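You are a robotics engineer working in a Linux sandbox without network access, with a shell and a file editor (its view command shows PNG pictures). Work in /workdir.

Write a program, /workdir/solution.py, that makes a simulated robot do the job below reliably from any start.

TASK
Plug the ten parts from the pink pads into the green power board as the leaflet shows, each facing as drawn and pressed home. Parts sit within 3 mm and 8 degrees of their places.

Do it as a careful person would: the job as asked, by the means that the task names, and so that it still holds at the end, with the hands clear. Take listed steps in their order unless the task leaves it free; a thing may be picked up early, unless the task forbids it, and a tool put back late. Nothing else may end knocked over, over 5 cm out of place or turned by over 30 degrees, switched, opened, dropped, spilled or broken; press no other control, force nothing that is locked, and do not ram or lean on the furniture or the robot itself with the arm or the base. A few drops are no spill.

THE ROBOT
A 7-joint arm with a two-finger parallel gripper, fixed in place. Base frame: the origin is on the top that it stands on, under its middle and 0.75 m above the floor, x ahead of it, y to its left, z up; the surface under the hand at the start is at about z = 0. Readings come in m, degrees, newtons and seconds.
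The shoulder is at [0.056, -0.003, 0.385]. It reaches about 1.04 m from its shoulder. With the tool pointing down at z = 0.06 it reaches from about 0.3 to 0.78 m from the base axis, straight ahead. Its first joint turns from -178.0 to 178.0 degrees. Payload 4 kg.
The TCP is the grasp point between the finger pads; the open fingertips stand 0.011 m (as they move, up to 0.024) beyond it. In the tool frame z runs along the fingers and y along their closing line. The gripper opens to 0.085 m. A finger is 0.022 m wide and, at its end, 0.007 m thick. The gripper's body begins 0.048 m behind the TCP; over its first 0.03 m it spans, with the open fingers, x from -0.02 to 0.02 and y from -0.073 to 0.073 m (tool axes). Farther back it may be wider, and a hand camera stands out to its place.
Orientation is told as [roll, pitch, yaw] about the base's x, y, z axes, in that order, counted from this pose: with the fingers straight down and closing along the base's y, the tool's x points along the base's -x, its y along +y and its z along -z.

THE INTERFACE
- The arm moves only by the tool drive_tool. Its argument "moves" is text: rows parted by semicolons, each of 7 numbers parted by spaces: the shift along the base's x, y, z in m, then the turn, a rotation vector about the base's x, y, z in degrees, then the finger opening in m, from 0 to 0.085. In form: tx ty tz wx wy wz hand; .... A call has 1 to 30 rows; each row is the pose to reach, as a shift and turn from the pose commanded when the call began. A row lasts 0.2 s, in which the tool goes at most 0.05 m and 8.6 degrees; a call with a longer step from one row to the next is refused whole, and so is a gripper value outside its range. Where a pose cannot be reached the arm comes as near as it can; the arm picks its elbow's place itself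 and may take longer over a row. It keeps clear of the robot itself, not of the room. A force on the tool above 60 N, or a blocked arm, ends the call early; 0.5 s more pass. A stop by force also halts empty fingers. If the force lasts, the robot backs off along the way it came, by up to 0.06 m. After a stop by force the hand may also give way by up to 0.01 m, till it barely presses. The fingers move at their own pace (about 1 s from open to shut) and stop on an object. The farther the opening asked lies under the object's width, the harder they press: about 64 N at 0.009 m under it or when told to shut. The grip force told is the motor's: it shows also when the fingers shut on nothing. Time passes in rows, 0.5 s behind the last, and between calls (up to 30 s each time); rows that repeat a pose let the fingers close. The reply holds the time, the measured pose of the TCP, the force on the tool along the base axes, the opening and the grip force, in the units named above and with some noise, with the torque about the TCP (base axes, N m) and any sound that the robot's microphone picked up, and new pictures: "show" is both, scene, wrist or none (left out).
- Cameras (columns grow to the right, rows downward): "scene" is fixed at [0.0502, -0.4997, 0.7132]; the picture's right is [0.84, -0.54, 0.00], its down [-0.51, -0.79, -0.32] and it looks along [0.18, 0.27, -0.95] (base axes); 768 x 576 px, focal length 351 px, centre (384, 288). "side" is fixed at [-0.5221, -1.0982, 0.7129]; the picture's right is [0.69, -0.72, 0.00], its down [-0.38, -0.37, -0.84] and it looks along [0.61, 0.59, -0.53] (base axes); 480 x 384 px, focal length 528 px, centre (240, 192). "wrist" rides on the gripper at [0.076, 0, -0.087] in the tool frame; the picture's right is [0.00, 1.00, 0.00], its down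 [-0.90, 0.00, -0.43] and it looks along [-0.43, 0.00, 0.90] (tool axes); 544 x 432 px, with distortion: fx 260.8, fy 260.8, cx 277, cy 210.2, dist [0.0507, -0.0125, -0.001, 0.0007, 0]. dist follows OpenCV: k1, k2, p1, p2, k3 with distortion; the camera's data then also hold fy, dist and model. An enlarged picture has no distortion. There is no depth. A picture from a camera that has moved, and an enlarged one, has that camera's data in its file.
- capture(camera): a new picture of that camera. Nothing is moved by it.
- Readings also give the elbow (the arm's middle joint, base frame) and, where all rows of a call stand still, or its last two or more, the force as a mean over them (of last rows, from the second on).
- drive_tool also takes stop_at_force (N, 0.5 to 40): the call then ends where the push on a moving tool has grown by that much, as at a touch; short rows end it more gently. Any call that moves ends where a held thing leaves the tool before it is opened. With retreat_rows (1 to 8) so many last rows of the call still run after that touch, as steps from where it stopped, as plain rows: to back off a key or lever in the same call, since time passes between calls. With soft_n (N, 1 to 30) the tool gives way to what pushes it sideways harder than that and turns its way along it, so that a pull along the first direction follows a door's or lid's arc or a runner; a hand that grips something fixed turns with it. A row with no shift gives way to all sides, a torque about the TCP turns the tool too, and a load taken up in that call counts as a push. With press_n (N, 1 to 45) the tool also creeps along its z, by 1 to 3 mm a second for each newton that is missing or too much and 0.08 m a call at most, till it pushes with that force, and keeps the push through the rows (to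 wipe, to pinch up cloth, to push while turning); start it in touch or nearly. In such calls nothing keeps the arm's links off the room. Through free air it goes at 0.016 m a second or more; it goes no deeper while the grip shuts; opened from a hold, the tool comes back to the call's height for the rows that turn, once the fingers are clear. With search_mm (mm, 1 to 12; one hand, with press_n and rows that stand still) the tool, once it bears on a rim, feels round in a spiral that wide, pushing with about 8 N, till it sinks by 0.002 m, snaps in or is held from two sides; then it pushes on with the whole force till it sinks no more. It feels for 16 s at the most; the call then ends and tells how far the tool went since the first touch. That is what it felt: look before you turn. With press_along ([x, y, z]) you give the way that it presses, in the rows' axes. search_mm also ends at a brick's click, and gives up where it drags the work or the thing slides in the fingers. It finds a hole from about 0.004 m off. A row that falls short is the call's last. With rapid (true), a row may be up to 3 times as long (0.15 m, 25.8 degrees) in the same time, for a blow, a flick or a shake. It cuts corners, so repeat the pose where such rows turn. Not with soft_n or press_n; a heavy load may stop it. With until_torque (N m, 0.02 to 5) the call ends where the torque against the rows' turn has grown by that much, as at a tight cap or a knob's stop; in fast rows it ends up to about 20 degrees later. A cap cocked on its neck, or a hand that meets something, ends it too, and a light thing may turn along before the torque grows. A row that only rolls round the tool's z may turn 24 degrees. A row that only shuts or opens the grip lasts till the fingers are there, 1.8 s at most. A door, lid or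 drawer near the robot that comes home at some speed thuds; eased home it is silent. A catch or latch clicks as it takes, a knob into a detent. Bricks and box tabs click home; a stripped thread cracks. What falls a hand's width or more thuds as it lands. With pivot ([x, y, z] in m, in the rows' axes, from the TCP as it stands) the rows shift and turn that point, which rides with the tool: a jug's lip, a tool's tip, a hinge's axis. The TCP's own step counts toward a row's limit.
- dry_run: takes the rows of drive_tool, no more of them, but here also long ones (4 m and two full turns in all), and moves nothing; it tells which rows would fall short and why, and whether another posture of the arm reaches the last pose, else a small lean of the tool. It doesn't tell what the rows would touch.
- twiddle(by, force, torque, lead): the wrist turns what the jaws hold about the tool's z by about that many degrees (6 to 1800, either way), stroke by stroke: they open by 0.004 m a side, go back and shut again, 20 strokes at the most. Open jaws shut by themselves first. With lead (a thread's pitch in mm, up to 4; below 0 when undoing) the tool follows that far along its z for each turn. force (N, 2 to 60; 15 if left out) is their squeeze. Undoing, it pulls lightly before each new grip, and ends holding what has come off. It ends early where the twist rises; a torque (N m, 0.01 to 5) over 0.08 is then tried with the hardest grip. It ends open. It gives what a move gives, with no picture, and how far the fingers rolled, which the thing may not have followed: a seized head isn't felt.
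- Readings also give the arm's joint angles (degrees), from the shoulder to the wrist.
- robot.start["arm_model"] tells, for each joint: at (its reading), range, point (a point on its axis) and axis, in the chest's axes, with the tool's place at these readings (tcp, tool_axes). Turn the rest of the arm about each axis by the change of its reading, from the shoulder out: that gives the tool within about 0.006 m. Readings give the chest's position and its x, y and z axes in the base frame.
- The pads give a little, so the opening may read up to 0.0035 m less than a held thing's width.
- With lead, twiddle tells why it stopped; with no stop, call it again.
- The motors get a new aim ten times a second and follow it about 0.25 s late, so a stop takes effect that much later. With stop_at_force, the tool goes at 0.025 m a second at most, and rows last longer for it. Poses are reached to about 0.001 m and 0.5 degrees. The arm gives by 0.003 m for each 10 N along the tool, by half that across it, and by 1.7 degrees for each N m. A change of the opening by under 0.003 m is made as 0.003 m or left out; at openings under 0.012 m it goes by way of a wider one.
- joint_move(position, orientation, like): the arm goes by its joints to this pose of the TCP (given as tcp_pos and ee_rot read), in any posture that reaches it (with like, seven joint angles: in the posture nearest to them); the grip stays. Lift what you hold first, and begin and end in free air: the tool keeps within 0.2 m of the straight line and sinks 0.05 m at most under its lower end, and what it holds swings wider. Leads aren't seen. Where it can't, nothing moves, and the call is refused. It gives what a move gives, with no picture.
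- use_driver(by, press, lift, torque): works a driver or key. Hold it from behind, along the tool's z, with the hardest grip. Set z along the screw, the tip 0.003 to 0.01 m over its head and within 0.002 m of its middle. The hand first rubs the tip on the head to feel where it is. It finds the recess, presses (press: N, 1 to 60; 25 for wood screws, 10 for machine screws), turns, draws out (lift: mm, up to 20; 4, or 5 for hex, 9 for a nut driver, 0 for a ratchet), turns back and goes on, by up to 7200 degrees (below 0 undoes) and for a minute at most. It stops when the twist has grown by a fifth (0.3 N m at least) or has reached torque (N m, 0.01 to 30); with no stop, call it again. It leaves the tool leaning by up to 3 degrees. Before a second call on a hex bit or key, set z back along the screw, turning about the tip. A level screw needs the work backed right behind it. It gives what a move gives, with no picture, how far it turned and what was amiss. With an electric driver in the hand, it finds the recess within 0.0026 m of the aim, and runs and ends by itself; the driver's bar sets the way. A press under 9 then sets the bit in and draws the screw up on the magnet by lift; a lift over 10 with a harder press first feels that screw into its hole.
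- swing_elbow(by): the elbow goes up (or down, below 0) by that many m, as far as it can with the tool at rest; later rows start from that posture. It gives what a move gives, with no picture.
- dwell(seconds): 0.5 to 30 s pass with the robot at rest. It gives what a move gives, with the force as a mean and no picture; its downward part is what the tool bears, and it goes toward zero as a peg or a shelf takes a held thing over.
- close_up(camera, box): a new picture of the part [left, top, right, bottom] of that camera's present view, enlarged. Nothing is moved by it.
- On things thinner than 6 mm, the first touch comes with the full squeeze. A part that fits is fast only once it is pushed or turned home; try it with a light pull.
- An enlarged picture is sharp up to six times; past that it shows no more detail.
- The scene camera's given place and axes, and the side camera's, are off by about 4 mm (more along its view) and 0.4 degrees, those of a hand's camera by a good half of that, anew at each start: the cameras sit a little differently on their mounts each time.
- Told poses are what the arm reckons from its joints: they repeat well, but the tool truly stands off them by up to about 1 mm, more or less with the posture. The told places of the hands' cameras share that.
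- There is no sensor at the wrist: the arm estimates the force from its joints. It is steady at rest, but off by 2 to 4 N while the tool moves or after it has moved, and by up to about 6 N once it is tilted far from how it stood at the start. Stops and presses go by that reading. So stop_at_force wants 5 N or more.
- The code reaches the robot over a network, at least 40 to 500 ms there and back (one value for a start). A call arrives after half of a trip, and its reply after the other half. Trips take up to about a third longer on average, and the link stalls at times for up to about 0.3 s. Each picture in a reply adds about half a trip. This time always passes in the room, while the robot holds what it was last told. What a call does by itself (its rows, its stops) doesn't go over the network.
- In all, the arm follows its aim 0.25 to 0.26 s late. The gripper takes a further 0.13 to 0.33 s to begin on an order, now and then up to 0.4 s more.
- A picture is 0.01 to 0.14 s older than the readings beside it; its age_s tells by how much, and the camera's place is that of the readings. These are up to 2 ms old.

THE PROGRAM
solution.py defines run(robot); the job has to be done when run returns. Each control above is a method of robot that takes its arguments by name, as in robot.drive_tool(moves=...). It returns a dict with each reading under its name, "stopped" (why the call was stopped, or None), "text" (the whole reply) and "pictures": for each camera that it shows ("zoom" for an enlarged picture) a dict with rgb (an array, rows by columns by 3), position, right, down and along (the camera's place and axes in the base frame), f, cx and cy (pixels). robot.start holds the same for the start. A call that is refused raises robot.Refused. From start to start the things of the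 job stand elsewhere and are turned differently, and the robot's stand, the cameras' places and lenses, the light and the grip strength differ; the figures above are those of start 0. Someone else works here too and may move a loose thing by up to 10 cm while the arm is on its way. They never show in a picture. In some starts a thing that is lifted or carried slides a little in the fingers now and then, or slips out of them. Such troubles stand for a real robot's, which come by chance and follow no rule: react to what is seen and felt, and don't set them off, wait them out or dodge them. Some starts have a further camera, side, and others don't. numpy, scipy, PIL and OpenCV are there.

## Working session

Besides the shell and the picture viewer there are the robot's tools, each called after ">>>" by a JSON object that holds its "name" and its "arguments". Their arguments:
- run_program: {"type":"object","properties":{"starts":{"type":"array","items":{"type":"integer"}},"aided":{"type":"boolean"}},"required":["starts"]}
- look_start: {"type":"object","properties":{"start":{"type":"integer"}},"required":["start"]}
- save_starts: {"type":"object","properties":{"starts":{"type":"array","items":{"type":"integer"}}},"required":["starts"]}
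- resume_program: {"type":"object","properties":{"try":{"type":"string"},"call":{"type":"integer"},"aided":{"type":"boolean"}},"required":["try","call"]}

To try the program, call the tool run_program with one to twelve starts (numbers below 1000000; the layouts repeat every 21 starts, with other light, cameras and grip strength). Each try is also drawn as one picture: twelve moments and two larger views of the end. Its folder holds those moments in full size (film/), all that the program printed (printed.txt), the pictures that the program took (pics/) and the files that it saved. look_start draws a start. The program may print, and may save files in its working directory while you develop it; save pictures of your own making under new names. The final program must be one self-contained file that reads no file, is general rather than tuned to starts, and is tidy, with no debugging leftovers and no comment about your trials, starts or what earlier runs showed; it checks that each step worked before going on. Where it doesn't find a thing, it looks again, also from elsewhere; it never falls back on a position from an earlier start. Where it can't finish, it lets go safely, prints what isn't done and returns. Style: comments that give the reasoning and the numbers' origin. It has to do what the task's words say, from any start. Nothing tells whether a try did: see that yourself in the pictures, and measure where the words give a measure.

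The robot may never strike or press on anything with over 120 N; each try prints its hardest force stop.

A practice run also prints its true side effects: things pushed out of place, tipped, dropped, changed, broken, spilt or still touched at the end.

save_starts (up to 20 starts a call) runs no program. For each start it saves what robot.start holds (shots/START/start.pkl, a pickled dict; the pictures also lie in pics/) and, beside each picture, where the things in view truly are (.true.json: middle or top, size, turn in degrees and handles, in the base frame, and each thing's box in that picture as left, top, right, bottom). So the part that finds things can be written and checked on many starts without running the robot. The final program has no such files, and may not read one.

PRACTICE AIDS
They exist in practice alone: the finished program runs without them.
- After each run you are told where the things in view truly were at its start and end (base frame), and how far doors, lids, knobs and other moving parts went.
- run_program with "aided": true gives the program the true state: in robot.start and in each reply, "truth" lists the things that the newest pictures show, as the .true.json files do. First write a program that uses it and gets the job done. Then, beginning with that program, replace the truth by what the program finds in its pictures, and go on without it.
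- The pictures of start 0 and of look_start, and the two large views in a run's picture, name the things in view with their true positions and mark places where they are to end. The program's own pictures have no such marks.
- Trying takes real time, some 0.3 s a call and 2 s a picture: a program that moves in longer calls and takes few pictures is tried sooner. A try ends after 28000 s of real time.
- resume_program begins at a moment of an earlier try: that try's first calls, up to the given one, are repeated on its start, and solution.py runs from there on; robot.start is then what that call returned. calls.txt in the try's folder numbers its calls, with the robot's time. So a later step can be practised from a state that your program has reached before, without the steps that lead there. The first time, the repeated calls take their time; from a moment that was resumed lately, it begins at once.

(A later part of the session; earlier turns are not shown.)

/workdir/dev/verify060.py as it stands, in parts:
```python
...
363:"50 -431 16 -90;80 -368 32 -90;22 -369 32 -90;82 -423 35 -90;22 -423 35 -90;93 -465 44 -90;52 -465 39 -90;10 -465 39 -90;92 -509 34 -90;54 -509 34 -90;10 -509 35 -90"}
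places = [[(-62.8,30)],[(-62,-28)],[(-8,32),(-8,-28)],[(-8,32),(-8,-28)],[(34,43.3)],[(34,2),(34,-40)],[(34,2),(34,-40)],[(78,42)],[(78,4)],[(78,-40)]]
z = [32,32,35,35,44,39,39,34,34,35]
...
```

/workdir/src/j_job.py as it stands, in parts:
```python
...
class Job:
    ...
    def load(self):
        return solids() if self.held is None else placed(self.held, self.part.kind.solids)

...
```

>>> {"name": "run_program", "arguments": {"starts": [364,365,366,367,368,369]}}

```text
start 364: the program ran to its end; ended at 1813 s after 878 calls; force stops 0; side effects: none; picture: runs/061_start364/film.png
truly, at the start (base frame, m): power board middle [0.337, -0.287, 0.016], turned -48.0 degrees; controller module middle [0.197, -0.06, 0.018], turned -45.0 degrees; display module middle [0.25, -0.143, 0.015], turned -138.0 degrees; driver module middle [0.153, -0.092, 0.022], turned 45.0 degrees; driver module middle [0.284, -0.111, 0.014], turned 46.0 degrees; radio module middle [0.144, -0.16, 0.03], turned -45.0 degrees; relay middle [0.534, -0.341, 0.011], turned 94.0 degrees; relay middle [0.553, -0.418, 0.025], turned 45.0 degrees; red blade fuse middle [0.515, -0.457, 0.02], turned -45.0 degrees; blue blade fuse middle [0.612, -0.427, 0.002], turned -57.0 degrees; terminal plug middle [0.424, -0.455, 0.013], turned 164.0 degrees; brass wool middle [0.509, -0.042, 0.022], slid to -0.0 (shut 0.0, open 0.012); lamp circuit board middle [0.456, -0.138, 0.011], turned -54.0 degrees; pin header offcut middle [0.534, -0.147, 0.001], turned -15.0 degrees; pin header offcut middle [0.533, -0.123, 0.001], turned 55.0 degrees; fume extractor switch middle [0.718, 0.018, 0.149], turned to -10.0 degrees (shut -10.0, open 10.0)
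truly, at the end (base frame, m): power board middle [0.338, -0.288, 0.016], turned -48.0 degrees; controller module middle [0.318, -0.222, 0.032], turned -48.0 degrees; display module middle [0.275, -0.261, 0.032], turned -48.0 degrees; driver module middle [0.312, -0.301, 0.035], turned -47.0 degrees; driver module middle [0.356, -0.261, 0.035], turned -47.0 degrees; radio module middle [0.392, -0.284, 0.045], turned -48.0 degrees; relay middle [0.331, -0.34, 0.039], turned -48.0 degrees; relay middle [0.362, -0.312, 0.039], turned -47.0 degrees; red blade fuse middle [0.422, -0.317, 0.034], turned 132.0 degrees; blue blade fuse middle [0.394, -0.343, 0.034], turned -48.0 degrees; terminal plug middle [0.361, -0.373, 0.035], turned -48.0 degrees; lamp circuit board middle [0.456, -0.138, 0.011], turned -54.0 degrees; pliers middle [0.559, -0.265, 0.008], turned -28.0 degrees; relay pad middle [0.489, -0.425, 0.009], turned -45.0 degrees; solder reel middle [0.382, -0.078, 0.011], turned -45.0 degrees; module pad middle [0.184, -0.12, 0.011], turned -45.0 degrees
truly, parts that move: brass wool slides from 0 (shut) to 12 (open) mm: -0 at the start, -0 to -0 on the way, -0 at the end; fume extractor switch turns from -10 (shut) to 10 (open) degrees: -10 at the start, -10 to -10 on the way, -10 at the end; soldering station switch turns from -10 (shut) to 10 (open) degrees: -10 at the start, -10 to -10 on the way, -10 at the end; rover switch turns from -10 (shut) to 10 (open) degrees: -10 at the start, -10 to -10 on the way, -10 at the end
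the display (DISPLAY) is not where it was; looking again
the arm did not get through: None; looking again
the tool fell short of its place; looking again
All ten parts are plugged in.

start 365: the program ran to its end; ended at 1196 s after 754 calls; force stops 0; side effects: none; picture: runs/061_start365/film.png
truly, at the start (base frame, m): power board middle [0.028, -0.424, 0.016], turned -96.0 degrees; controller module middle [0.115, -0.17, 0.018], turned -91.0 degrees; display module middle [0.11, -0.245, 0.018], turned -1.0 degrees; driver module middle [0.061, -0.16, 0.022], turned -1.0 degrees; driver module middle [0.036, -0.265, 0.014], turned -44.0 degrees; radio module middle [0.006, -0.201, 0.03], turned -91.0 degrees; relay middle [0.02, -0.577, 0.014], turned 20.0 degrees; relay middle [0.108, -0.688, 0.025], turned -1.0 degrees; red blade fuse middle [0.054, -0.687, 0.02], turned -91.0 degrees; blue blade fuse middle [0.021, -0.61, 0.008], turned 173.0 degrees; terminal plug middle [0.027, -0.688, 0.013], turned -45.0 degrees; fume extractor switch middle [0.52, -0.495, 0.149], turned to -10.0 degrees (shut -10.0, open 10.0); brass wool middle [0.33, -0.39, 0.022], slid to -0.0 (shut 0.0, open 0.012); soldering iron middle [0.404, -0.31, 0.036], turned 0.0 degrees; extractor rotor middle [0.513, -0.45, 0.074], turned to 0.0 degrees (shut 0.0, open 360.0); brass tip cleaner middle [0.33, -0.39, 0.015], turned -90.0 degrees
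truly, at the end (base frame, m): power board middle [0.028, -0.425, 0.016], turned -96.0 degrees; controller module middle [0.065, -0.366, 0.032], turned -96.0 degrees; display module middle [0.007, -0.36, 0.032], turned -97.0 degrees; driver module middle [0.001, -0.414, 0.035], turned -96.0 degrees; driver module middle [0.061, -0.421, 0.035], turned -96.0 degrees; radio module middle [0.067, -0.463, 0.044], turned -96.0 degrees; relay middle [0.027, -0.459, 0.039], turned -96.0 degrees; relay middle [-0.015, -0.454, 0.039], turned -96.0 degrees; red blade fuse middle [0.062, -0.507, 0.034], turned 84.0 degrees; blue blade fuse middle [0.024, -0.503, 0.034], turned 84.0 degrees; terminal plug middle [-0.02, -0.498, 0.035], turned -97.0 degrees; relay pad middle [0.059, -0.646, 0.009], turned -91.0 degrees; lamp circuit board middle [0.225, -0.42, 0.011], turned -99.0 degrees; pliers middle [0.208, -0.583, 0.008], turned -73.0 degrees; solder reel middle [0.215, -0.325, 0.011], turned -90.0 degrees; module pad middle [0.062, -0.203, 0.011], turned -91.0 degrees
truly, parts that move: fume extractor switch turns from -10 (shut) to 10 (open) degrees: -10 at the start, -10 to -10 on the way, -10 at the end; brass wool slides from 0 (shut) to 12 (open) mm: -0 at the start, -0 to -0 on the way, -0 at the end; extractor rotor turns from 0 (shut) to 360 (open) degrees: 0 at the start, 0 to 0 on the way, 0 at the end
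All ten parts are plugged in.

start 366: the program ran to its end; ended at 953 s after 625 calls; force stops 0; side effects: none; picture: runs/061_start366/film.png
truly, at the start (base frame, m): power board middle [0.066, -0.431, 0.016], turned -92.0 degrees; controller module middle [0.088, -0.17, 0.018], turned -85.0 degrees; display module middle [0.113, -0.275, 0.012], turned 127.0 degrees; driver module middle [0.033, -0.165, 0.022], turned 5.0 degrees; driver module middle [0.035, -0.25, 0.022], turned -85.0 degrees; radio module middle [-0.018, -0.213, 0.03], turned -85.0 degrees; relay middle [0.068, -0.601, 0.014], turned 0.0 degrees; relay middle [0.095, -0.687, 0.025], turned 0.0 degrees; red blade fuse middle [0.041, -0.687, 0.02], turned -90.0 degrees; blue blade fuse middle [0.105, -0.572, 0.008], turned 24.0 degrees; terminal plug middle [-0.014, -0.597, 0.013], turned 144.0 degrees; brass wool middle [0.33, -0.39, 0.022], slid to -0.0 (shut 0.0, open 0.012); brass tip cleaner middle [0.33, -0.39, 0.015], turned -90.0 degrees; lamp circuit board middle [0.225, -0.42, 0.011], turned -99.0 degrees; soldering iron middle [0.404, -0.31, 0.036], turned 0.0 degrees; solder reel middle [0.215, -0.325, 0.011], turned -90.0 degrees
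truly, at the end (base frame, m): power board middle [0.066, -0.431, 0.016], turned -92.0 degrees; controller module middle [0.098, -0.37, 0.032], turned -92.0 degrees; display module middle [0.04, -0.368, 0.032], turned -92.0 degrees; driver module middle [0.038, -0.422, 0.035], turned -92.0 degrees; driver module middle [0.098, -0.425, 0.035], turned -92.0 degrees; radio module middle [0.107, -0.467, 0.044], turned -92.0 degrees; relay middle [0.025, -0.464, 0.039], turned -93.0 degrees; relay middle [0.067, -0.465, 0.039], turned -93.0 degrees; red blade fuse middle [0.105, -0.511, 0.034], turned 88.0 degrees; blue blade fuse middle [0.067, -0.509, 0.034], turned -92.0 degrees; terminal plug middle [0.023, -0.508, 0.035], turned -92.0 degrees; pin header offcut middle [0.176, -0.361, 0.001], turned -110.0 degrees; lamp circuit board middle [0.225, -0.42, 0.011], turned -99.0 degrees; solder reel middle [0.215, -0.325, 0.011], turned -90.0 degrees; pliers middle [0.208, -0.583, 0.008], turned -73.0 degrees; relay pad middle [0.045, -0.645, 0.009], turned -90.0 degrees
truly, parts that move: brass wool slides from 0 (shut) to 12 (open) mm: -0 at the start, -0 to -0 on the way, -0 at the end; fume extractor switch turns from -10 (shut) to 10 (open) degrees: -10 at the start, -10 to -10 on the way, -10 at the end
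All ten parts are plugged in.

start 367: the program ran to its end; ended at 988 s after 665 calls; force stops 0; side effects: none; picture: runs/061_start367/film.png
truly, at the start (base frame, m): power board middle [0.067, -0.421, 0.016], turned -84.0 degrees; controller module middle [0.086, -0.176, 0.018], turned -92.0 degrees; display module middle [0.079, -0.251, 0.018], turned -2.0 degrees; driver module middle [0.033, -0.165, 0.022], turned -2.0 degrees; driver module middle [0.023, -0.248, 0.022], turned -92.0 degrees; radio module middle [-0.024, -0.205, 0.03], turned -92.0 degrees; relay middle [0.021, -0.647, 0.014], turned 147.0 degrees; relay middle [0.101, -0.684, 0.025], turned -4.0 degrees; red blade fuse middle [0.048, -0.68, 0.02], turned -94.0 degrees; blue blade fuse middle [-0.031, -0.682, 0.007], turned -92.0 degrees; terminal plug middle [0.034, -0.567, 0.013], turned -167.0 degrees; lamp circuit board middle [0.225, -0.42, 0.011], turned -99.0 degrees; solder reel middle [0.215, -0.325, 0.011], turned -90.0 degrees; brass wool middle [0.33, -0.39, 0.022], slid to -0.0 (shut 0.0, open 0.012); pin header offcut middle [0.176, -0.361, 0.001], turned -110.0 degrees; brass tip cleaner middle [0.33, -0.39, 0.015], turned -90.0 degrees
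truly, at the end (base frame, m): power board middle [0.067, -0.422, 0.016], turned -84.0 degrees; controller module middle [0.09, -0.356, 0.032], turned -83.0 degrees; display module middle [0.032, -0.363, 0.032], turned -84.0 degrees; driver module middle [0.039, -0.417, 0.035], turned -83.0 degrees; driver module middle [0.098, -0.41, 0.035], turned -84.0 degrees; radio module middle [0.113, -0.451, 0.044], turned -84.0 degrees; relay middle [0.073, -0.455, 0.039], turned -84.0 degrees; relay middle [0.031, -0.46, 0.039], turned -84.0 degrees; red blade fuse middle [0.118, -0.495, 0.034], turned -84.0 degrees; blue blade fuse middle [0.08, -0.499, 0.034], turned 96.0 degrees; terminal plug middle [0.036, -0.504, 0.035], turned -83.0 degrees; pin header offcut middle [0.176, -0.361, 0.001], turned -110.0 degrees; lamp circuit board middle [0.225, -0.42, 0.011], turned -99.0 degrees; solder reel middle [0.215, -0.325, 0.011], turned -90.0 degrees; brass wool middle [0.33, -0.39, 0.022], slid to -0.0 (shut 0.0, open 0.012); brass tip cleaner middle [0.33, -0.39, 0.015], turned -90.0 degrees
truly, parts that move: brass wool slides from 0 (shut) to 12 (open) mm: -0 at the start, -0 to -0 on the way, -0 at the end; fume extractor switch turns from -10 (shut) to 10 (open) degrees: -10 at the start, -10 to -10 on the way, -10 at the end
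All ten parts are plugged in.

start 368: the program ran to its end; ended at 1167 s after 759 calls; force stops 0; side effects: none; picture: runs/061_start368/film.png
truly, at the start (base frame, m): power board middle [0.062, -0.439, 0.016], turned -94.0 degrees; controller module middle [0.093, -0.178, 0.018], turned -97.0 degrees; display module middle [0.08, -0.252, 0.018], turned -7.0 degrees; driver module middle [0.04, -0.163, 0.022], turned -7.0 degrees; driver module middle [0.025, -0.246, 0.022], turned -97.0 degrees; radio module middle [-0.019, -0.198, 0.03], turned -97.0 degrees; relay middle [0.121, -0.601, 0.014], turned -99.0 degrees; relay middle [0.095, -0.687, 0.025], turned 0.0 degrees; red blade fuse middle [0.041, -0.687, 0.02], turned -90.0 degrees; blue blade fuse middle [-0.024, -0.661, 0.008], turned 1.0 degrees; terminal plug middle [-0.002, -0.696, 0.013], turned 40.0 degrees; relay pad middle [0.045, -0.645, 0.009], turned -90.0 degrees; module pad middle [0.037, -0.205, 0.011], turned -97.0 degrees; pliers middle [0.208, -0.583, 0.008], turned -73.0 degrees; lamp circuit board middle [0.225, -0.42, 0.011], turned -99.0 degrees; solder reel middle [0.215, -0.325, 0.011], turned -90.0 degrees
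truly, at the end (base frame, m): power board middle [0.063, -0.44, 0.016], turned -95.0 degrees; controller module middle [0.098, -0.38, 0.032], turned -95.0 degrees; display module middle [0.04, -0.377, 0.032], turned -94.0 degrees; driver module middle [0.035, -0.43, 0.035], turned -95.0 degrees; driver module middle [0.095, -0.435, 0.035], turned -95.0 degrees; radio module middle [0.103, -0.478, 0.044], turned -95.0 degrees; relay middle [0.062, -0.474, 0.039], turned -95.0 degrees; relay middle [0.02, -0.471, 0.039], turned -95.0 degrees; red blade fuse middle [0.098, -0.522, 0.034], turned -95.0 degrees; blue blade fuse middle [0.06, -0.519, 0.034], turned 85.0 degrees; terminal plug middle [0.017, -0.515, 0.035], turned -95.0 degrees; relay pad middle [0.045, -0.645, 0.009], turned -90.0 degrees; pliers middle [0.208, -0.583, 0.008], turned -73.0 degrees; lamp circuit board middle [0.225, -0.42, 0.011], turned -99.0 degrees; pin header offcut middle [0.176, -0.361, 0.001], turned -110.0 degrees; pin header offcut middle [0.273, -0.481, 0.001], turned -60.0 degrees
truly, parts that move: brass wool slides from 0 (shut) to 12 (open) mm: -0 at the start, -0 to -0 on the way, -0 at the end; caster ball turns from 0 (shut) to 360 (open) degrees: 0 at the start, 0 to 0 on the way, 0 at the end; soldering station switch turns from -10 (shut) to 10 (open) degrees: -10 at the start, -10 to -10 on the way, -10 at the end
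All ten parts are plugged in.

start 369: the program ran to its end; ended at 1259 s after 697 calls; force stops 0; side effects: none; picture: runs/061_start369/film.png
truly, at the start (base frame, m): power board middle [0.064, -0.42, 0.016], turned -86.0 degrees; controller module middle [0.076, -0.172, 0.018], turned -85.0 degrees; display module middle [0.079, -0.246, 0.018], turned 5.0 degrees; driver module middle [0.021, -0.168, 0.022], turned 5.0 degrees; driver module middle [0.023, -0.252, 0.022], turned -85.0 degrees; radio module middle [-0.029, -0.215, 0.03], turned -85.0 degrees; relay middle [-0.018, -0.577, 0.014], turned 73.0 degrees; relay middle [0.107, -0.687, 0.025], turned 1.0 degrees; red blade fuse middle [0.053, -0.688, 0.02], turned -89.0 degrees; blue blade fuse middle [0.026, -0.686, 0.008], turned -155.0 degrees; terminal plug middle [0.096, -0.558, 0.008], turned 161.0 degrees; pliers middle [0.208, -0.583, 0.008], turned -73.0 degrees; relay pad middle [0.056, -0.646, 0.009], turned -89.0 degrees; lamp circuit board middle [0.225, -0.42, 0.011], turned -99.0 degrees; pin header offcut middle [0.273, -0.481, 0.001], turned -60.0 degrees; pin header offcut middle [0.176, -0.361, 0.001], turned -110.0 degrees
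truly, at the end (base frame, m): power board middle [0.065, -0.421, 0.016], turned -85.0 degrees; controller module middle [0.09, -0.357, 0.032], turned -85.0 degrees; display module middle [0.032, -0.362, 0.032], turned -85.0 degrees; driver module middle [0.036, -0.416, 0.035], turned -85.0 degrees; driver module middle [0.096, -0.411, 0.035], turned -85.0 degrees; radio module middle [0.11, -0.452, 0.044], turned -85.0 degrees; relay middle [0.07, -0.455, 0.039], turned -86.0 degrees; relay middle [0.028, -0.459, 0.039], turned -86.0 degrees; red blade fuse middle [0.113, -0.496, 0.034], turned -85.0 degrees; blue blade fuse middle [0.075, -0.499, 0.034], turned -86.0 degrees; terminal plug middle [0.031, -0.503, 0.035], turned -85.0 degrees; pin header offcut middle [0.176, -0.361, 0.001], turned -110.0 degrees; module pad middle [0.027, -0.209, 0.011], turned -85.0 degrees; solder reel middle [0.215, -0.325, 0.011], turned -90.0 degrees; lamp circuit board middle [0.225, -0.42, 0.011], turned -99.0 degrees; pliers middle [0.208, -0.583, 0.008], turned -73.0 degrees
truly, parts that move: brass wool slides from 0 (shut) to 12 (open) mm: -0 at the start, -0 to -0 on the way, -0 at the end; caster ball turns from 0 (shut) to 360 (open) degrees: 0 at the start, 0 to 0 on the way, 0 at the end; rover switch turns from -10 (shut) to 10 (open) degrees: -10 at the start, -10 to -10 on the way, -10 at the end
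something lies where the terminal plug (POWER) was to go; looking again
All ten parts are plugged in.
```

>>> {"name": "run_program", "arguments": {"starts": [370,371,372,373,374]}}

```text
start 370: the program ran to its end; ended at 1728 s after 789 calls; force stops 0; side effects: none; picture: runs/062_start370/film.png
truly, at the start (base frame, m): power board middle [0.062, -0.433, 0.016], turned -86.0 degrees; controller module middle [0.081, -0.184, 0.018], turned -85.0 degrees; display module middle [0.084, -0.259, 0.018], turned 5.0 degrees; driver module middle [0.027, -0.179, 0.022], turned 5.0 degrees; driver module middle [0.028, -0.264, 0.022], turned -85.0 degrees; radio module middle [-0.024, -0.226, 0.03], turned -85.0 degrees; relay middle [0.129, -0.64, 0.013], turned 142.0 degrees; relay middle [0.095, -0.687, 0.025], turned 0.0 degrees; red blade fuse middle [0.041, -0.687, 0.02], turned -90.0 degrees; blue blade fuse middle [0.003, -0.723, 0.007], turned -3.0 degrees; terminal plug middle [0.129, -0.727, 0.008], turned 8.0 degrees; relay pad middle [0.045, -0.645, 0.009], turned -90.0 degrees; lamp circuit board middle [0.225, -0.42, 0.011], turned -99.0 degrees; pliers middle [0.208, -0.583, 0.008], turned -73.0 degrees; module pad middle [0.032, -0.221, 0.011], turned -85.0 degrees; solder reel middle [0.215, -0.325, 0.011], turned -90.0 degrees
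truly, at the end (base frame, m): power board middle [0.062, -0.434, 0.016], turned -86.0 degrees; controller module middle [0.088, -0.369, 0.032], turned -86.0 degrees; display module middle [0.03, -0.374, 0.032], turned -86.0 degrees; driver module middle [0.034, -0.428, 0.035], turned -86.0 degrees; driver module middle [0.094, -0.423, 0.035], turned -86.0 degrees; radio module middle [0.108, -0.464, 0.044], turned -86.0 degrees; relay middle [0.067, -0.467, 0.039], turned -85.0 degrees; relay middle [0.025, -0.471, 0.039], turned -85.0 degrees; red blade fuse middle [0.11, -0.508, 0.034], turned -86.0 degrees; blue blade fuse middle [0.072, -0.511, 0.034], turned 95.0 degrees; terminal plug middle [0.029, -0.515, 0.035], turned -85.0 degrees; pin header offcut middle [0.176, -0.361, 0.001], turned -110.0 degrees; module pad middle [0.032, -0.22, 0.011], turned -85.0 degrees; lamp circuit board middle [0.225, -0.42, 0.011], turned -99.0 degrees; solder reel middle [0.215, -0.325, 0.011], turned -90.0 degrees; relay pad middle [0.045, -0.645, 0.009], turned -90.0 degrees
truly, parts that move: brass wool slides from 0 (shut) to 12 (open) mm: -0 at the start, -0 to -0 on the way, -0 at the end; caster ball turns from 0 (shut) to 360 (open) degrees: 0 at the start, 0 to 0 on the way, 0 at the end
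the part slipped out of the fingers; looking again
All ten parts are plugged in.

start 371: the program ran to its end; ended at 1247 s after 782 calls; force stops 0; side effects: none; picture: runs/062_start371/film.png
truly, at the start (base frame, m): power board middle [0.043, -0.432, 0.016], turned -94.0 degrees; controller module middle [0.074, -0.175, 0.018], turned -87.0 degrees; display module middle [0.073, -0.25, 0.018], turned 3.0 degrees; driver module middle [0.019, -0.168, 0.022], turned 3.0 degrees; driver module middle [0.017, -0.253, 0.022], turned -87.0 degrees; radio module middle [-0.033, -0.213, 0.03], turned -87.0 degrees; relay middle [0.126, -0.631, 0.014], turned -69.0 degrees; relay middle [0.093, -0.685, 0.025], turned -2.0 degrees; red blade fuse middle [0.039, -0.683, 0.02], turned -92.0 degrees; blue blade fuse middle [0.121, -0.72, 0.008], turned -4.0 degrees; terminal plug middle [0.058, -0.721, 0.011], turned 24.0 degrees; pin header offcut middle [0.176, -0.361, 0.001], turned -110.0 degrees; lamp circuit board middle [0.225, -0.42, 0.011], turned -99.0 degrees; relay pad middle [0.045, -0.641, 0.009], turned -92.0 degrees; solder reel middle [0.215, -0.325, 0.011], turned -90.0 degrees; pliers middle [0.208, -0.583, 0.008], turned -73.0 degrees
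truly, at the end (base frame, m): power board middle [0.043, -0.433, 0.016], turned -94.0 degrees; controller module middle [0.078, -0.372, 0.032], turned -94.0 degrees; display module middle [0.02, -0.369, 0.032], turned -94.0 degrees; driver module middle [0.016, -0.423, 0.035], turned -94.0 degrees; driver module middle [0.076, -0.427, 0.035], turned -94.0 degrees; radio module middle [0.083, -0.469, 0.044], turned -94.0 degrees; relay middle [0.001, -0.464, 0.039], turned -95.0 degrees; relay middle [0.043, -0.467, 0.039], turned -94.0 degrees; red blade fuse middle [0.08, -0.514, 0.034], turned 86.0 degrees; blue blade fuse middle [0.042, -0.511, 0.034], turned -94.0 degrees; terminal plug middle [-0.002, -0.508, 0.035], turned -94.0 degrees; pin header offcut middle [0.176, -0.361, 0.001], turned -110.0 degrees; lamp circuit board middle [0.225, -0.42, 0.011], turned -99.0 degrees; solder reel middle [0.215, -0.325, 0.011], turned -90.0 degrees; brass wool middle [0.33, -0.39, 0.022], slid to -0.0 (shut 0.0, open 0.012); pliers middle [0.208, -0.583, 0.008], turned -73.0 degrees
truly, parts that move: brass wool slides from 0 (shut) to 12 (open) mm: -0 at the start, -0 to -0 on the way, -0 at the end; caster ball turns from 0 (shut) to 360 (open) degrees: 0 at the start, 0 to 0 on the way, 0 at the end; rover switch turns from -10 (shut) to 10 (open) degrees: -10 at the start, -10 to -10 on the way, -10 at the end
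All ten parts are plugged in.

start 372: the program ran to its end; ended at 1011 s after 657 calls; force stops 0; side effects: none; picture: runs/062_start372/film.png
truly, at the start (base frame, m): power board middle [0.05, -0.43, 0.016], turned -90.0 degrees; controller module middle [0.076, -0.168, 0.018], turned -84.0 degrees; display module middle [0.117, -0.259, 0.01], turned -48.0 degrees; driver module middle [0.022, -0.165, 0.022], turned 6.0 degrees; driver module middle [0.025, -0.249, 0.022], turned -84.0 degrees; radio module middle [-0.029, -0.212, 0.03], turned -84.0 degrees; relay middle [0.074, -0.56, 0.01], turned 175.0 degrees; relay middle [0.095, -0.687, 0.025], turned 0.0 degrees; red blade fuse middle [0.041, -0.687, 0.02], turned -90.0 degrees; blue blade fuse middle [-0.02, -0.667, 0.008], turned 149.0 degrees; terminal plug middle [0.035, -0.729, 0.01], turned 90.0 degrees; pin header offcut middle [0.176, -0.361, 0.001], turned -110.0 degrees; lamp circuit board middle [0.225, -0.42, 0.011], turned -99.0 degrees; relay pad middle [0.045, -0.645, 0.009], turned -90.0 degrees; pliers middle [0.208, -0.583, 0.008], turned -73.0 degrees; solder reel middle [0.215, -0.325, 0.011], turned -90.0 degrees
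truly, at the end (base frame, m): power board middle [0.05, -0.431, 0.016], turned -90.0 degrees; controller module middle [0.08, -0.368, 0.032], turned -90.0 degrees; display module middle [0.022, -0.369, 0.032], turned -90.0 degrees; driver module middle [0.022, -0.423, 0.035], turned -90.0 degrees; driver module middle [0.082, -0.423, 0.035], turned -90.0 degrees; radio module middle [0.093, -0.465, 0.044], turned -90.0 degrees; relay middle [0.052, -0.465, 0.039], turned -91.0 degrees; relay middle [0.01, -0.465, 0.039], turned -90.0 degrees; red blade fuse middle [0.092, -0.509, 0.034], turned -90.0 degrees; blue blade fuse middle [0.054, -0.509, 0.034], turned 90.0 degrees; terminal plug middle [0.01, -0.509, 0.035], turned -90.0 degrees; pin header offcut middle [0.176, -0.361, 0.001], turned -110.0 degrees; lamp circuit board middle [0.225, -0.42, 0.011], turned -99.0 degrees; solder reel middle [0.215, -0.325, 0.011], turned -90.0 degrees; module pad middle [0.028, -0.206, 0.011], turned -84.0 degrees; relay pad middle [0.045, -0.645, 0.009], turned -90.0 degrees
truly, parts that move: brass wool slides from 0 (shut) to 12 (open) mm: -0 at the start, -0 to -0 on the way, -0 at the end
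All ten parts are plugged in.

start 373: the program ran to its end; ended at 1240 s after 794 calls; force stops 0; side effects: none; picture: runs/062_start373/film.png
truly, at the start (base frame, m): power board middle [0.032, -0.463, 0.016], turned -7.0 degrees; controller module middle [0.072, -0.202, 0.018], turned -86.0 degrees; display module middle [0.073, -0.277, 0.018], turned 4.0 degrees; driver module middle [0.018, -0.196, 0.022], turned 4.0 degrees; driver module middle [0.017, -0.281, 0.022], turned -86.0 degrees; radio module middle [-0.034, -0.242, 0.03], turned -86.0 degrees; relay middle [0.086, -0.733, 0.011], turned 115.0 degrees; relay middle [0.095, -0.687, 0.025], turned 0.0 degrees; red blade fuse middle [0.041, -0.687, 0.02], turned -90.0 degrees; blue blade fuse middle [0.13, -0.647, 0.006], turned -2.0 degrees; terminal plug middle [0.019, -0.634, 0.013], turned 27.0 degrees; fume extractor switch middle [0.52, -0.495, 0.149], turned to -10.0 degrees (shut -10.0, open 10.0); brass wool middle [0.33, -0.39, 0.022], slid to -0.0 (shut 0.0, open 0.012); brass tip cleaner middle [0.33, -0.39, 0.015], turned -90.0 degrees; pin header offcut middle [0.29, -0.464, 0.001], turned 10.0 degrees; pin header offcut middle [0.273, -0.481, 0.001], turned -60.0 degrees
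truly, at the end (base frame, m): power board middle [0.032, -0.464, 0.016], turned -7.0 degrees; controller module middle [-0.027, -0.427, 0.032], turned -7.0 degrees; display module middle [-0.034, -0.484, 0.032], turned -7.0 degrees; driver module middle [0.021, -0.491, 0.035], turned -7.0 degrees; driver module middle [0.028, -0.431, 0.035], turned -7.0 degrees; radio module middle [0.07, -0.426, 0.045], turned -7.0 degrees; relay middle [0.066, -0.466, 0.039], turned -7.0 degrees; relay middle [0.06, -0.508, 0.039], turned -7.0 degrees; red blade fuse middle [0.115, -0.432, 0.034], turned -7.0 degrees; blue blade fuse middle [0.11, -0.47, 0.034], turned -7.0 degrees; terminal plug middle [0.104, -0.514, 0.035], turned -7.0 degrees; pin header offcut middle [0.176, -0.361, 0.001], turned -110.0 degrees; lamp circuit board middle [0.225, -0.42, 0.011], turned -99.0 degrees; pliers middle [0.208, -0.583, 0.008], turned -73.0 degrees; relay pad middle [0.045, -0.645, 0.009], turned -90.0 degrees; solder reel middle [0.215, -0.325, 0.011], turned -90.0 degrees
truly, parts that move: fume extractor switch turns from -10 (shut) to 10 (open) degrees: -10 at the start, -10 to -10 on the way, -10 at the end; brass wool slides from 0 (shut) to 12 (open) mm: -0 at the start, -0 to -0 on the way, -0 at the end; extractor rotor turns from 0 (shut) to 360 (open) degrees: 0 at the start, 0 to 0 on the way, 0 at the end; rover switch turns from -10 (shut) to 10 (open) degrees: -10 at the start, -10 to -10 on the way, -10 at the end
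the part slipped out of the fingers; looking again
All ten parts are plugged in.

start 374: the program ran to its end; ended at 1205 s after 733 calls; force stops 0; side effects: none; picture: runs/062_start374/film.png
truly, at the start (base frame, m): power board middle [0.043, -0.429, 0.016], turned -94.0 degrees; controller module middle [0.089, -0.182, 0.018], turned -99.0 degrees; display module middle [0.08, -0.288, 0.012], turned 137.0 degrees; driver module middle [0.037, -0.165, 0.022], turned -9.0 degrees; driver module middle [0.018, -0.247, 0.022], turned -99.0 degrees; radio module middle [-0.024, -0.198, 0.03], turned -99.0 degrees; relay middle [0.141, -0.594, 0.008], turned -176.0 degrees; relay middle [0.095, -0.687, 0.025], turned 0.0 degrees; red blade fuse middle [0.041, -0.687, 0.02], turned -90.0 degrees; blue blade fuse middle [-0.022, -0.568, 0.007], turned 102.0 degrees; terminal plug middle [0.138, -0.637, 0.007], turned 26.0 degrees; pin header offcut middle [0.176, -0.361, 0.001], turned -110.0 degrees; lamp circuit board middle [0.225, -0.42, 0.011], turned -99.0 degrees; solder reel middle [0.215, -0.325, 0.011], turned -90.0 degrees; pliers middle [0.208, -0.583, 0.008], turned -73.0 degrees; pin header offcut middle [0.273, -0.481, 0.001], turned -60.0 degrees
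truly, at the end (base frame, m): power board middle [0.043, -0.429, 0.016], turned -94.0 degrees; controller module middle [0.077, -0.369, 0.032], turned -94.0 degrees; display module middle [0.019, -0.366, 0.032], turned -94.0 degrees; driver module middle [0.015, -0.42, 0.035], turned -93.0 degrees; driver module middle [0.075, -0.423, 0.035], turned -94.0 degrees; radio module middle [0.083, -0.466, 0.044], turned -94.0 degrees; relay middle [0.001, -0.461, 0.039], turned -94.0 degrees; relay middle [0.043, -0.463, 0.039], turned -94.0 degrees; red blade fuse middle [0.08, -0.51, 0.034], turned 86.0 degrees; blue blade fuse middle [0.042, -0.508, 0.034], turned 86.0 degrees; terminal plug middle [-0.002, -0.505, 0.035], turned -94.0 degrees; pin header offcut middle [0.176, -0.361, 0.001], turned -110.0 degrees; lamp circuit board middle [0.225, -0.42, 0.011], turned -99.0 degrees; solder reel middle [0.215, -0.325, 0.011], turned -90.0 degrees; pin header offcut middle [0.273, -0.481, 0.001], turned -60.0 degrees; brass wool middle [0.33, -0.39, 0.022], slid to -0.0 (shut 0.0, open 0.012)
truly, parts that move: brass wool slides from 0 (shut) to 12 (open) mm: -0 at the start, -0 to -0 on the way, -0 at the end
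the part slipped out of the fingers; looking again
All ten parts are plugged in.
```

```bash
cd /workdir && python - <<'E'
s=open('dev/verify060.py').read()
a=s.index('D = {'); b=s.index('places =')
D='''D = {
364:"338 -288 16 -48;318 -222 32 -48;275 -261 32 -48;312 -301 35 -47;356 -261 35 -47;392 -284 45 -48;331 -340 39 -48;362 -312 39 -47;422 -317 34 132;394 -343 34 -48;361 -373 35 -48",
365:"28 -425 16 -96;65 -366 32 -96;7 -360 32 -97;1 -414 35 -96;61 -421 35 -96;67 -463 44 -96;27 -459 39 -96;-15 -454 39 -96;62 -507 34 84;24 -503 34 84;-20 -498 35 -97",
366:"66 -431 16 -92;98 -370 32 -92;40 -368 32 -92;38 -422 35 -92;98 -425 35 -92;107 -467 44 -92;25 -464 39 -93;67 -465 39 -93;105 -511 34 88;67 -509 34 -92;23 -508 35 -92",
367:"67 -422 16 -84;90 -356 32 -83;32 -363 32 -84;39 -417 35 -83;98 -410 35 -84;113 -451 44 -84;73 -455 39 -84;31 -460 39 -84;118 -495 34 -84;80 -499 34 96;36 -504 35 -83",
368:"63 -440 16 -95;98 -380 32 -95;40 -377 32 -94;35 -430 35 -95;95 -435 35 -95;103 -478 44 -95;62 -474 39 -95;20 -471 39 -95;98 -522 34 -95;60 -519 34 85;17 -515 35 -95",
369:"65 -421 16 -85;90 -357 32 -85;32 -362 32 -85;36 -416 35 -85;96 -411 35 -85;110 -452 44 -85;70 -455 39 -86;28 -459 39 -86;113 -496 34 -85;75 -499 34 -86;31 -503 35 -85",
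370:"62 -434 16 -86;88 -369 32 -86;30 -374 32 -86;34 -428 35 -86;94 -423 35 -86;108 -464 44 -86;67 -467 39 -85;25 -471 39 -85;110 -508 34 -86;72 -511 34 95;29 -515 35 -85",
371:"43 -433 16 -94;78 -372 32 -94;20 -369 32 -94;16 -423 35 -94;76 -427 35 -94;83 -469 44 -94;1 -464 39 -95;43 -467 39 -94;80 -514 34 86;42 -511 34 -94;-2 -508 35 -94",
372:"50 -431 16 -90;80 -368 32 -90;22 -369 32 -90;22 -423 35 -90;82 -423 35 -90;93 -465 44 -90;52 -465 39 -91;10 -465 39 -90;92 -509 34 -90;54 -509 34 90;10 -509 35 -90",
373:"32 -464 16 -7;-27 -427 32 -7;-34 -484 32 -7;21 -491 35 -7;28 -431 35 -7;70 -426 45 -7;66 -466 39 -7;60 -508 39 -7;115 -432 34 -7;110 -470 34 -7;104 -514 35 -7",
374:"43 -429 16 -94;77 -369 32 -94;19 -366 32 -94;15 -420 35 -93;75 -423 35 -94;83 -466 44 -94;1 -461 39 -94;43 -463 39 -94;80 -510 34 86;42 -508 34 86;-2 -505 35 -94"}
'''
exec(s[:a]+D+s[b:])
E
echo; for d in runs/060_* runs/061_* runs/062_*; do cmp -s $d/solution.py solution.py || echo "differs $d"; done
grep -c -E "slipped|no longer in the fingers" runs/06[012]_*/printed.txt | grep -v ':0'
echo; awk '{printf "%s:%s:%s ", $1,$2,substr($4,1,5)} NR==260{exit}' runs/061_start364/calls.txt | fold -w 200; ls runs/061_start364/film; ls runs/061_start364/pics | head -5; cat runs/061_start364/pics/$(ls runs/061_start364/pics | grep json | sed -n 20p)
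```

```text
364 sockets 10 worst xy 1.0 mm, z 1 mm, yaw 1 deg
365 sockets 10 worst xy 0.7 mm, z 0 mm, yaw 1 deg
366 sockets 10 worst xy 1.2 mm, z 0 mm, yaw 1 deg
367 sockets 10 worst xy 1.1 mm, z 0 mm, yaw 1 deg
368 sockets 10 worst xy 1.3 mm, z 0 mm, yaw 1 deg
369 sockets 10 worst xy 1.4 mm, z 0 mm, yaw 1 deg
370 sockets 10 worst xy 1.5 mm, z 0 mm, yaw 1 deg
371 sockets 10 worst xy 1.2 mm, z 0 mm, yaw 1 deg
372 sockets 10 worst xy 0.3 mm, z 0 mm, yaw 1 deg
373 sockets 10 worst xy 1.3 mm, z 1 mm, yaw 0 deg
374 sockets 10 worst xy 1.1 mm, z 0 mm, yaw 1 deg

runs/060_start354/printed.txt:2
runs/060_start356/printed.txt:1
runs/060_start357/printed.txt:1
runs/060_start358/printed.txt:1
runs/060_start360/printed.txt:1
runs/060_start362/printed.txt:1
runs/062_start370/printed.txt:1
runs/062_start373/printed.txt:1
runs/062_start374/printed.txt:1

1:2.5:joint 2:4.9:joint 3:5.4:close 4:7.6:joint 5:8.1:close 6:10.7:joint 7:11.2:close 8:14.2:joint 9:14.7:close 10:26.1:joint 11:26.6:close 12:29.4:joint 13:31.6:joint 14:32.1:close 15:40.4:joint 16:4
2.7:joint 17:43.2:close 18:46.9:joint 19:50.0:joint 20:50.5:close 21:53.1:joint 22:55.3:joint 23:55.8:close 24:59.9:joint 25:60.3:close 26:63.3:joint 27:66.5:joint 28:67.0:close 29:69.7:joint 30:70.1:
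close 31:73.2:joint 32:75.9:joint 33:76.4:close 34:91.8:joint 35:92.2:close 36:94.8:joint 37:97.3:joint 38:99.6:joint 39:100.1:close 40:101.5:close 41:105.4:drive 42:111.5:joint 43:117.4:joint 44:123.
2:joint 45:123.7:close 46:126.0:drive 47:127.7:drive 48:129.2:drive 49:130.8:drive 50:132.4:drive 51:136.0:drive 52:137.6:drive 53:140.2:drive 54:140.6:close 55:142.4:drive 56:145.1:drive 57:145.6:clo
se 58:148.0:drive 59:149.6:drive 60:150.1:close 61:157.2:drive 62:164.4:joint 63:170.2:joint 64:170.7:close 65:171.4:close 66:173.9:drive 67:174.4:close 68:175.1:close 69:177.2:drive 70:178.8:drive 71
:180.4:drive 72:182.0:drive 73:183.5:drive 74:185.2:drive 75:186.7:drive 76:187.2:close 77:189.1:drive 78:190.8:drive 79:192.5:drive 80:194.4:drive 81:196.2:drive 82:196.7:close 83:197.4:close 84:200.
3:joint 85:200.7:close 86:203.6:joint 87:205.9:joint 88:206.4:close 89:207.5:close 90:210.2:drive 91:212.6:joint 92:213.1:close 93:215.3:drive 94:217.1:drive 95:219.7:joint 96:222.2:joint 97:224.7:joi
nt 98:225.2:close 99:227.9:joint 100:228.4:close 101:231.1:joint 102:231.6:close 103:234.6:joint 104:235.1:close 105:247.2:joint 106:247.6:close 107:250.3:joint 108:252.6:joint 109:253.1:close 110:261
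.5:joint 111:262.0:close 112:265.2:joint 113:267.8:joint 114:268.3:close 115:271.7:joint 116:272.2:close 117:275.2:joint 118:277.7:joint 119:278.1:close 120:291.2:joint 121:293.4:joint 122:293.9:close
 123:296.6:joint 124:298.9:joint 125:299.3:close 126:300.6:close 127:312.7:drive 128:316.4:joint 129:318.7:joint 130:321.1:joint 131:324.6:joint 132:325.1:close 133:327.3:drive 134:328.9:drive 135:330
.5:drive 136:332.1:drive 137:333.7:drive 138:337.5:drive 139:339.5:drive 140:340.0:close 141:342.3:drive 142:344.2:drive 143:347.5:joint 144:350.5:joint 145:353.5:joint 146:354.8:joint 147:355.2:close
 148:358.1:drive 149:361.7:drive 150:363.7:drive 151:365.9:drive 152:367.7:drive 153:369.9:joint 154:370.4:close 155:373.7:joint 156:376.5:joint 157:377.0:close 158:378.0:close 159:388.1:drive 160:394
.0:joint 161:399.8:joint 162:405.6:joint 163:406.9:joint 164:407.4:close 165:409.6:drive 166:413.1:drive 167:414.7:drive 168:416.3:drive 169:417.9:drive 170:419.6:drive 171:420.1:close 172:422.4:drive
 173:424.4:drive 174:424.9:close 175:426.7:joint 176:431.6:joint 177:434.2:joint 178:436.9:joint 179:438.3:joint 180:438.7:close 181:439.5:close 182:442.0:drive 183:442.4:close 184:443.1:close 185:445
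.2:drive 186:446.8:drive 187:448.4:drive 188:449.9:drive 189:451.5:drive 190:453.1:drive 191:454.7:drive 192:456.3:drive 193:457.9:drive 194:459.4:drive 195:459.9:close 196:461.7:drive 197:463.5:drive
 198:465.3:drive 199:467.2:drive 200:469.0:drive 201:469.4:close 202:470.2:close 203:473.7:joint 204:476.7:joint 205:477.1:close 206:480.6:joint 207:481.1:close 208:482.3:close 209:489.8:drive 210:494
.1:joint 211:494.6:close 212:496.8:drive 213:498.3:drive 214:499.9:drive 215:501.4:drive 216:503.0:drive 217:504.5:drive 218:506.1:drive 219:509.8:drive 220:511.4:drive 221:513.0:drive 222:514.9:drive
 223:515.4:close 224:517.7:drive 225:519.6:drive 226:520.1:close 227:525.2:joint 228:530.0:joint 229:531.3:joint 230:531.8:close 231:532.5:close 232:534.9:drive 233:535.4:close 234:536.2:close 235:538
.2:drive 236:539.8:drive 237:541.4:drive 238:542.9:drive 239:544.5:drive 240:546.1:drive 241:546.6:close 242:548.5:drive 243:548.9:close 244:550.8:drive 245:551.3:close 246:553.1:drive 247:555.1:drive
 248:556.8:drive 249:558.7:drive 250:560.5:drive 251:560.9:close 252:561.7:close 253:564.7:joint 254:566.1:joint 255:566.5:close 256:569.4:joint 257:571.8:joint 258:573.1:joint 259:573.6:close 260:574
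.9:close 00_0s.png
01_60s.png
02_111s.png
03_180s.png
04_293s.png
05_416s.png
06_646s.png
07_841s.png
08_1037s.png
09_1277s.png
10_1494s.png
11_1813s.png
000_scene.json
000_scene.png
000_side.json
000_side.png
000_wrist.json
{"position": [0.1866, -0.0715, 0.1861], "right": [-0.7035, 0.7107, -0.0001], "down": [0.709, 0.7017, -0.07], "along": [-0.0497, -0.0494, -0.9975], "f": 1188.5, "cx": 270.8, "cy": 19.1, "age_s": 0.077}
```

View /workdir/runs/061_start364/film.png

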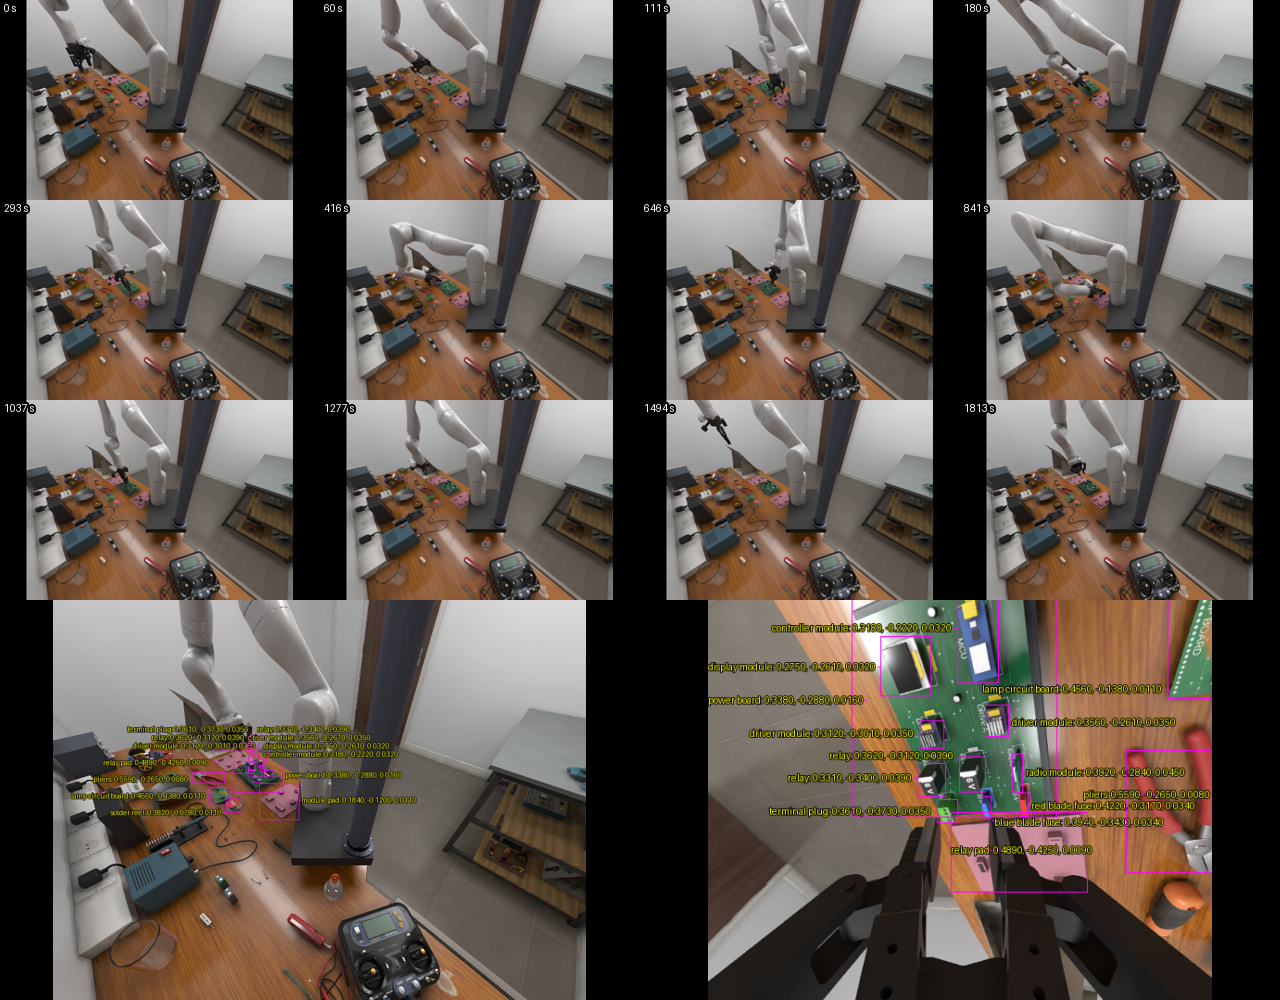

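```bash
cd /workdir && python - <<'E'
import json,glob,os
run='runs/061_start364'
calls=[l.split() for l in open(run+'/calls.txt')]
pics=sorted(glob.glob(run+'/pics/*_zoom.json'))
print(len(pics), sum(c[3]=='close_up' for c in calls))
k=0; line=''
for c in calls:
    n=int(c[0])
    if c[3]=='close_up':
        j=json.load(open(pics[k])) if k<len(pics) else None; name=os.path.basename(pics[k])[:3] if j else ''; k+=1
        if 1090<float(c[1])<1560 and j:
            print(line, '|', n, c[1], 'pic',name, [round(1000*v) for v in j['position']], [round(v,2) for v in j['along']], round(j['f']))
        line=''
    else: line+=c[3][0]
E
```

```text
247 247
jjj | 515 1095.8 pic 571 [351, -321, 213] [-0.25, -0.23, -0.94] 525
 | 516 1096.5 pic 572 [351, -321, 213] [-0.25, -0.23, -0.94] 1058
d | 518 1099.3 pic 574 [351, -322, 195] [-0.24, -0.22, -0.95] 476
 | 519 1100.0 pic 575 [351, -322, 195] [-0.24, -0.22, -0.95] 1058
dddddddd | 528 1114.2 pic 584 [352, -321, 184] [-0.25, -0.22, -0.94] 1058
d | 530 1116.6 pic 586 [352, -320, 183] [-0.25, -0.23, -0.94] 1058
d | 532 1118.8 pic 588 [353, -320, 182] [-0.26, -0.23, -0.94] 1058
ddddd | 538 1128.6 pic 594 [350, -322, 213] [-0.23, -0.22, -0.95] 525
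 | 539 1129.3 pic 595 [350, -322, 213] [-0.23, -0.22, -0.95] 1180
jj | 542 1133.6 pic 598 [516, -374, 191] [0.13, -0.23, -0.96] 1570
jj | 545 1141.2 pic 601 [444, -498, 192] [0.48, 0.41, -0.78] 1570
 | 546 1142.8 pic 602 [444, -498, 192] [0.48, 0.41, -0.78] 464
djj | 550 1151.7 pic 606 [508, -464, 193] [-0.06, -0.06, -1.0] 1567
ddddddd | 558 1166.6 pic 615 [508, -466, 158] [-0.06, -0.05, -1.0] 1450
dd | 561 1171.6 pic 618 [508, -465, 172] [-0.06, -0.06, -1.0] 391
dd | 564 1176.0 pic 621 [509, -465, 203] [-0.06, -0.06, -1.0] 1450
jjjjj | 570 1196.0 pic 627 [430, -310, 208] [0.06, 0.06, -1.0] 508
 | 571 1196.7 pic 628 [430, -310, 208] [0.06, 0.06, -1.0] 1450
d | 573 1199.6 pic 630 [430, -310, 187] [0.06, 0.06, -1.0] 450
 | 574 1200.3 pic 631 [430, -310, 187] [0.06, 0.06, -1.0] 1450
ddddddd | 582 1212.3 pic 639 [428, -311, 177] [0.07, 0.06, -1.0] 1450
d | 584 1214.7 pic 642 [429, -311, 175] [0.07, 0.06, -1.0] 1450
d | 586 1217.0 pic 644 [428, -312, 175] [0.07, 0.07, -1.0] 1450
ddddd | 592 1226.8 pic 650 [429, -310, 206] [0.06, 0.06, -1.0] 504
 | 593 1227.5 pic 651 [429, -310, 206] [0.06, 0.06, -1.0] 1566
jj | 596 1233.7 pic 654 [528, -429, 174] [0.2, -0.0, -0.98] 1570
jjjj | 601 1244.5 pic 659 [653, -356, 174] [-0.42, -0.48, -0.77] 1570
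 | 602 1245.8 pic 660 [653, -356, 174] [-0.42, -0.48, -0.77] 464
djjddddddj | 613 1277.8 pic 672 [613, -320, 174] [-0.21, -0.55, -0.81] 1568
jj | 616 1285.7 pic 675 [541, -444, 174] [0.25, 0.43, -0.87] 1570
 | 617 1286.9 pic 676 [541, -444, 174] [0.25, 0.43, -0.87] 465
djjjj | 623 1306.5 pic 682 [680, -357, 136] [-0.46, -0.33, -0.82] 1567
ddddddd | 631 1321.0 pic 690 [679, -357, 103] [-0.45, -0.32, -0.83] 1347
ddjjj | 637 1332.0 pic 696 [581, -332, 143] [-0.4, -0.4, -0.82] 1347
dddddddddj | 648 1352.2 pic 708 [568, -315, 180] [-0.32, -0.56, -0.76] 1568
jj | 651 1358.4 pic 711 [484, -459, 180] [-0.04, 0.38, -0.92] 1568
 | 652 1359.5 pic 712 [484, -459, 180] [-0.04, 0.38, -0.92] 465
djj | 656 1376.5 pic 716 [433, -481, 73] [0.67, 0.67, -0.32] 1566
dddddddddddd | 669 1399.1 pic 729 [433, -482, 35] [0.67, 0.68, -0.29] 1437
dd | 672 1403.8 pic 732 [433, -482, 80] [0.67, 0.68, -0.29] 1437
jjj | 676 1417.5 pic 737 [442, -384, 189] [0.18, -0.18, -0.97] 499
 | 677 1418.2 pic 738 [442, -384, 190] [0.18, -0.18, -0.97] 1437
d | 679 1421.2 pic 740 [443, -382, 168] [0.18, -0.19, -0.97] 441
 | 680 1421.9 pic 741 [443, -382, 168] [0.18, -0.19, -0.97] 1437
dddddddd | 689 1435.9 pic 750 [442, -383, 179] [0.18, -0.18, -0.97] 1437
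j | 691 1438.1 pic 752 [442, -383, 190] [0.18, -0.18, -0.97] 501
 | 692 1438.8 pic 753 [442, -383, 190] [0.18, -0.18, -0.97] 1437
d | 694 1441.8 pic 755 [442, -383, 169] [0.18, -0.18, -0.97] 442
 | 695 1442.5 pic 756 [442, -383, 169] [0.18, -0.18, -0.97] 1437
ddddd | 701 1452.5 pic 762 [442, -384, 156] [0.18, -0.18, -0.97] 1437
dddddjjjjjj | 713 1479.4 pic 774 [236, 131, 451] [0.0, -0.5, -0.87] 284
j | 715 1482.5 pic 776 [281, 92, 395] [0.21, -0.71, -0.68] 284
jj | 718 1487.7 pic 779 [394, -111, 450] [0.12, -0.62, -0.77] 284
jj | 721 1494.4 pic 783 [656, -297, 450] [-0.42, -0.48, -0.77] 284
jj | 724 1509.0 pic 786 [461, -285, 266] [-0.62, -0.12, -0.77] 498
jj | 727 1514.5 pic 789 [284, -387, 266] [-0.0, 0.5, -0.87] 498
j | 729 1525.1 pic 791 [254, -231, 281] [-0.43, 0.25, -0.87] 502
jj | 732 1531.2 pic 794 [256, -3, 280] [-0.0, -0.5, -0.86] 502
jj | 735 1536.4 pic 797 [493, -294, 280] [-0.0, -0.65, -0.76] 502
jj | 738 1542.6 pic 800 [379, -490, 281] [0.13, 0.23, -0.96] 502
j | 740 1548.1 pic 802 [415, -470, 193] [-0.03, 0.39, -0.92] 1567
jj | 743 1553.9 pic 805 [529, -357, 192] [-0.48, -0.42, -0.77] 1568
 | 744 1555.3 pic 806 [529, -357, 192] [-0.48, -0.42, -0.77] 462
```

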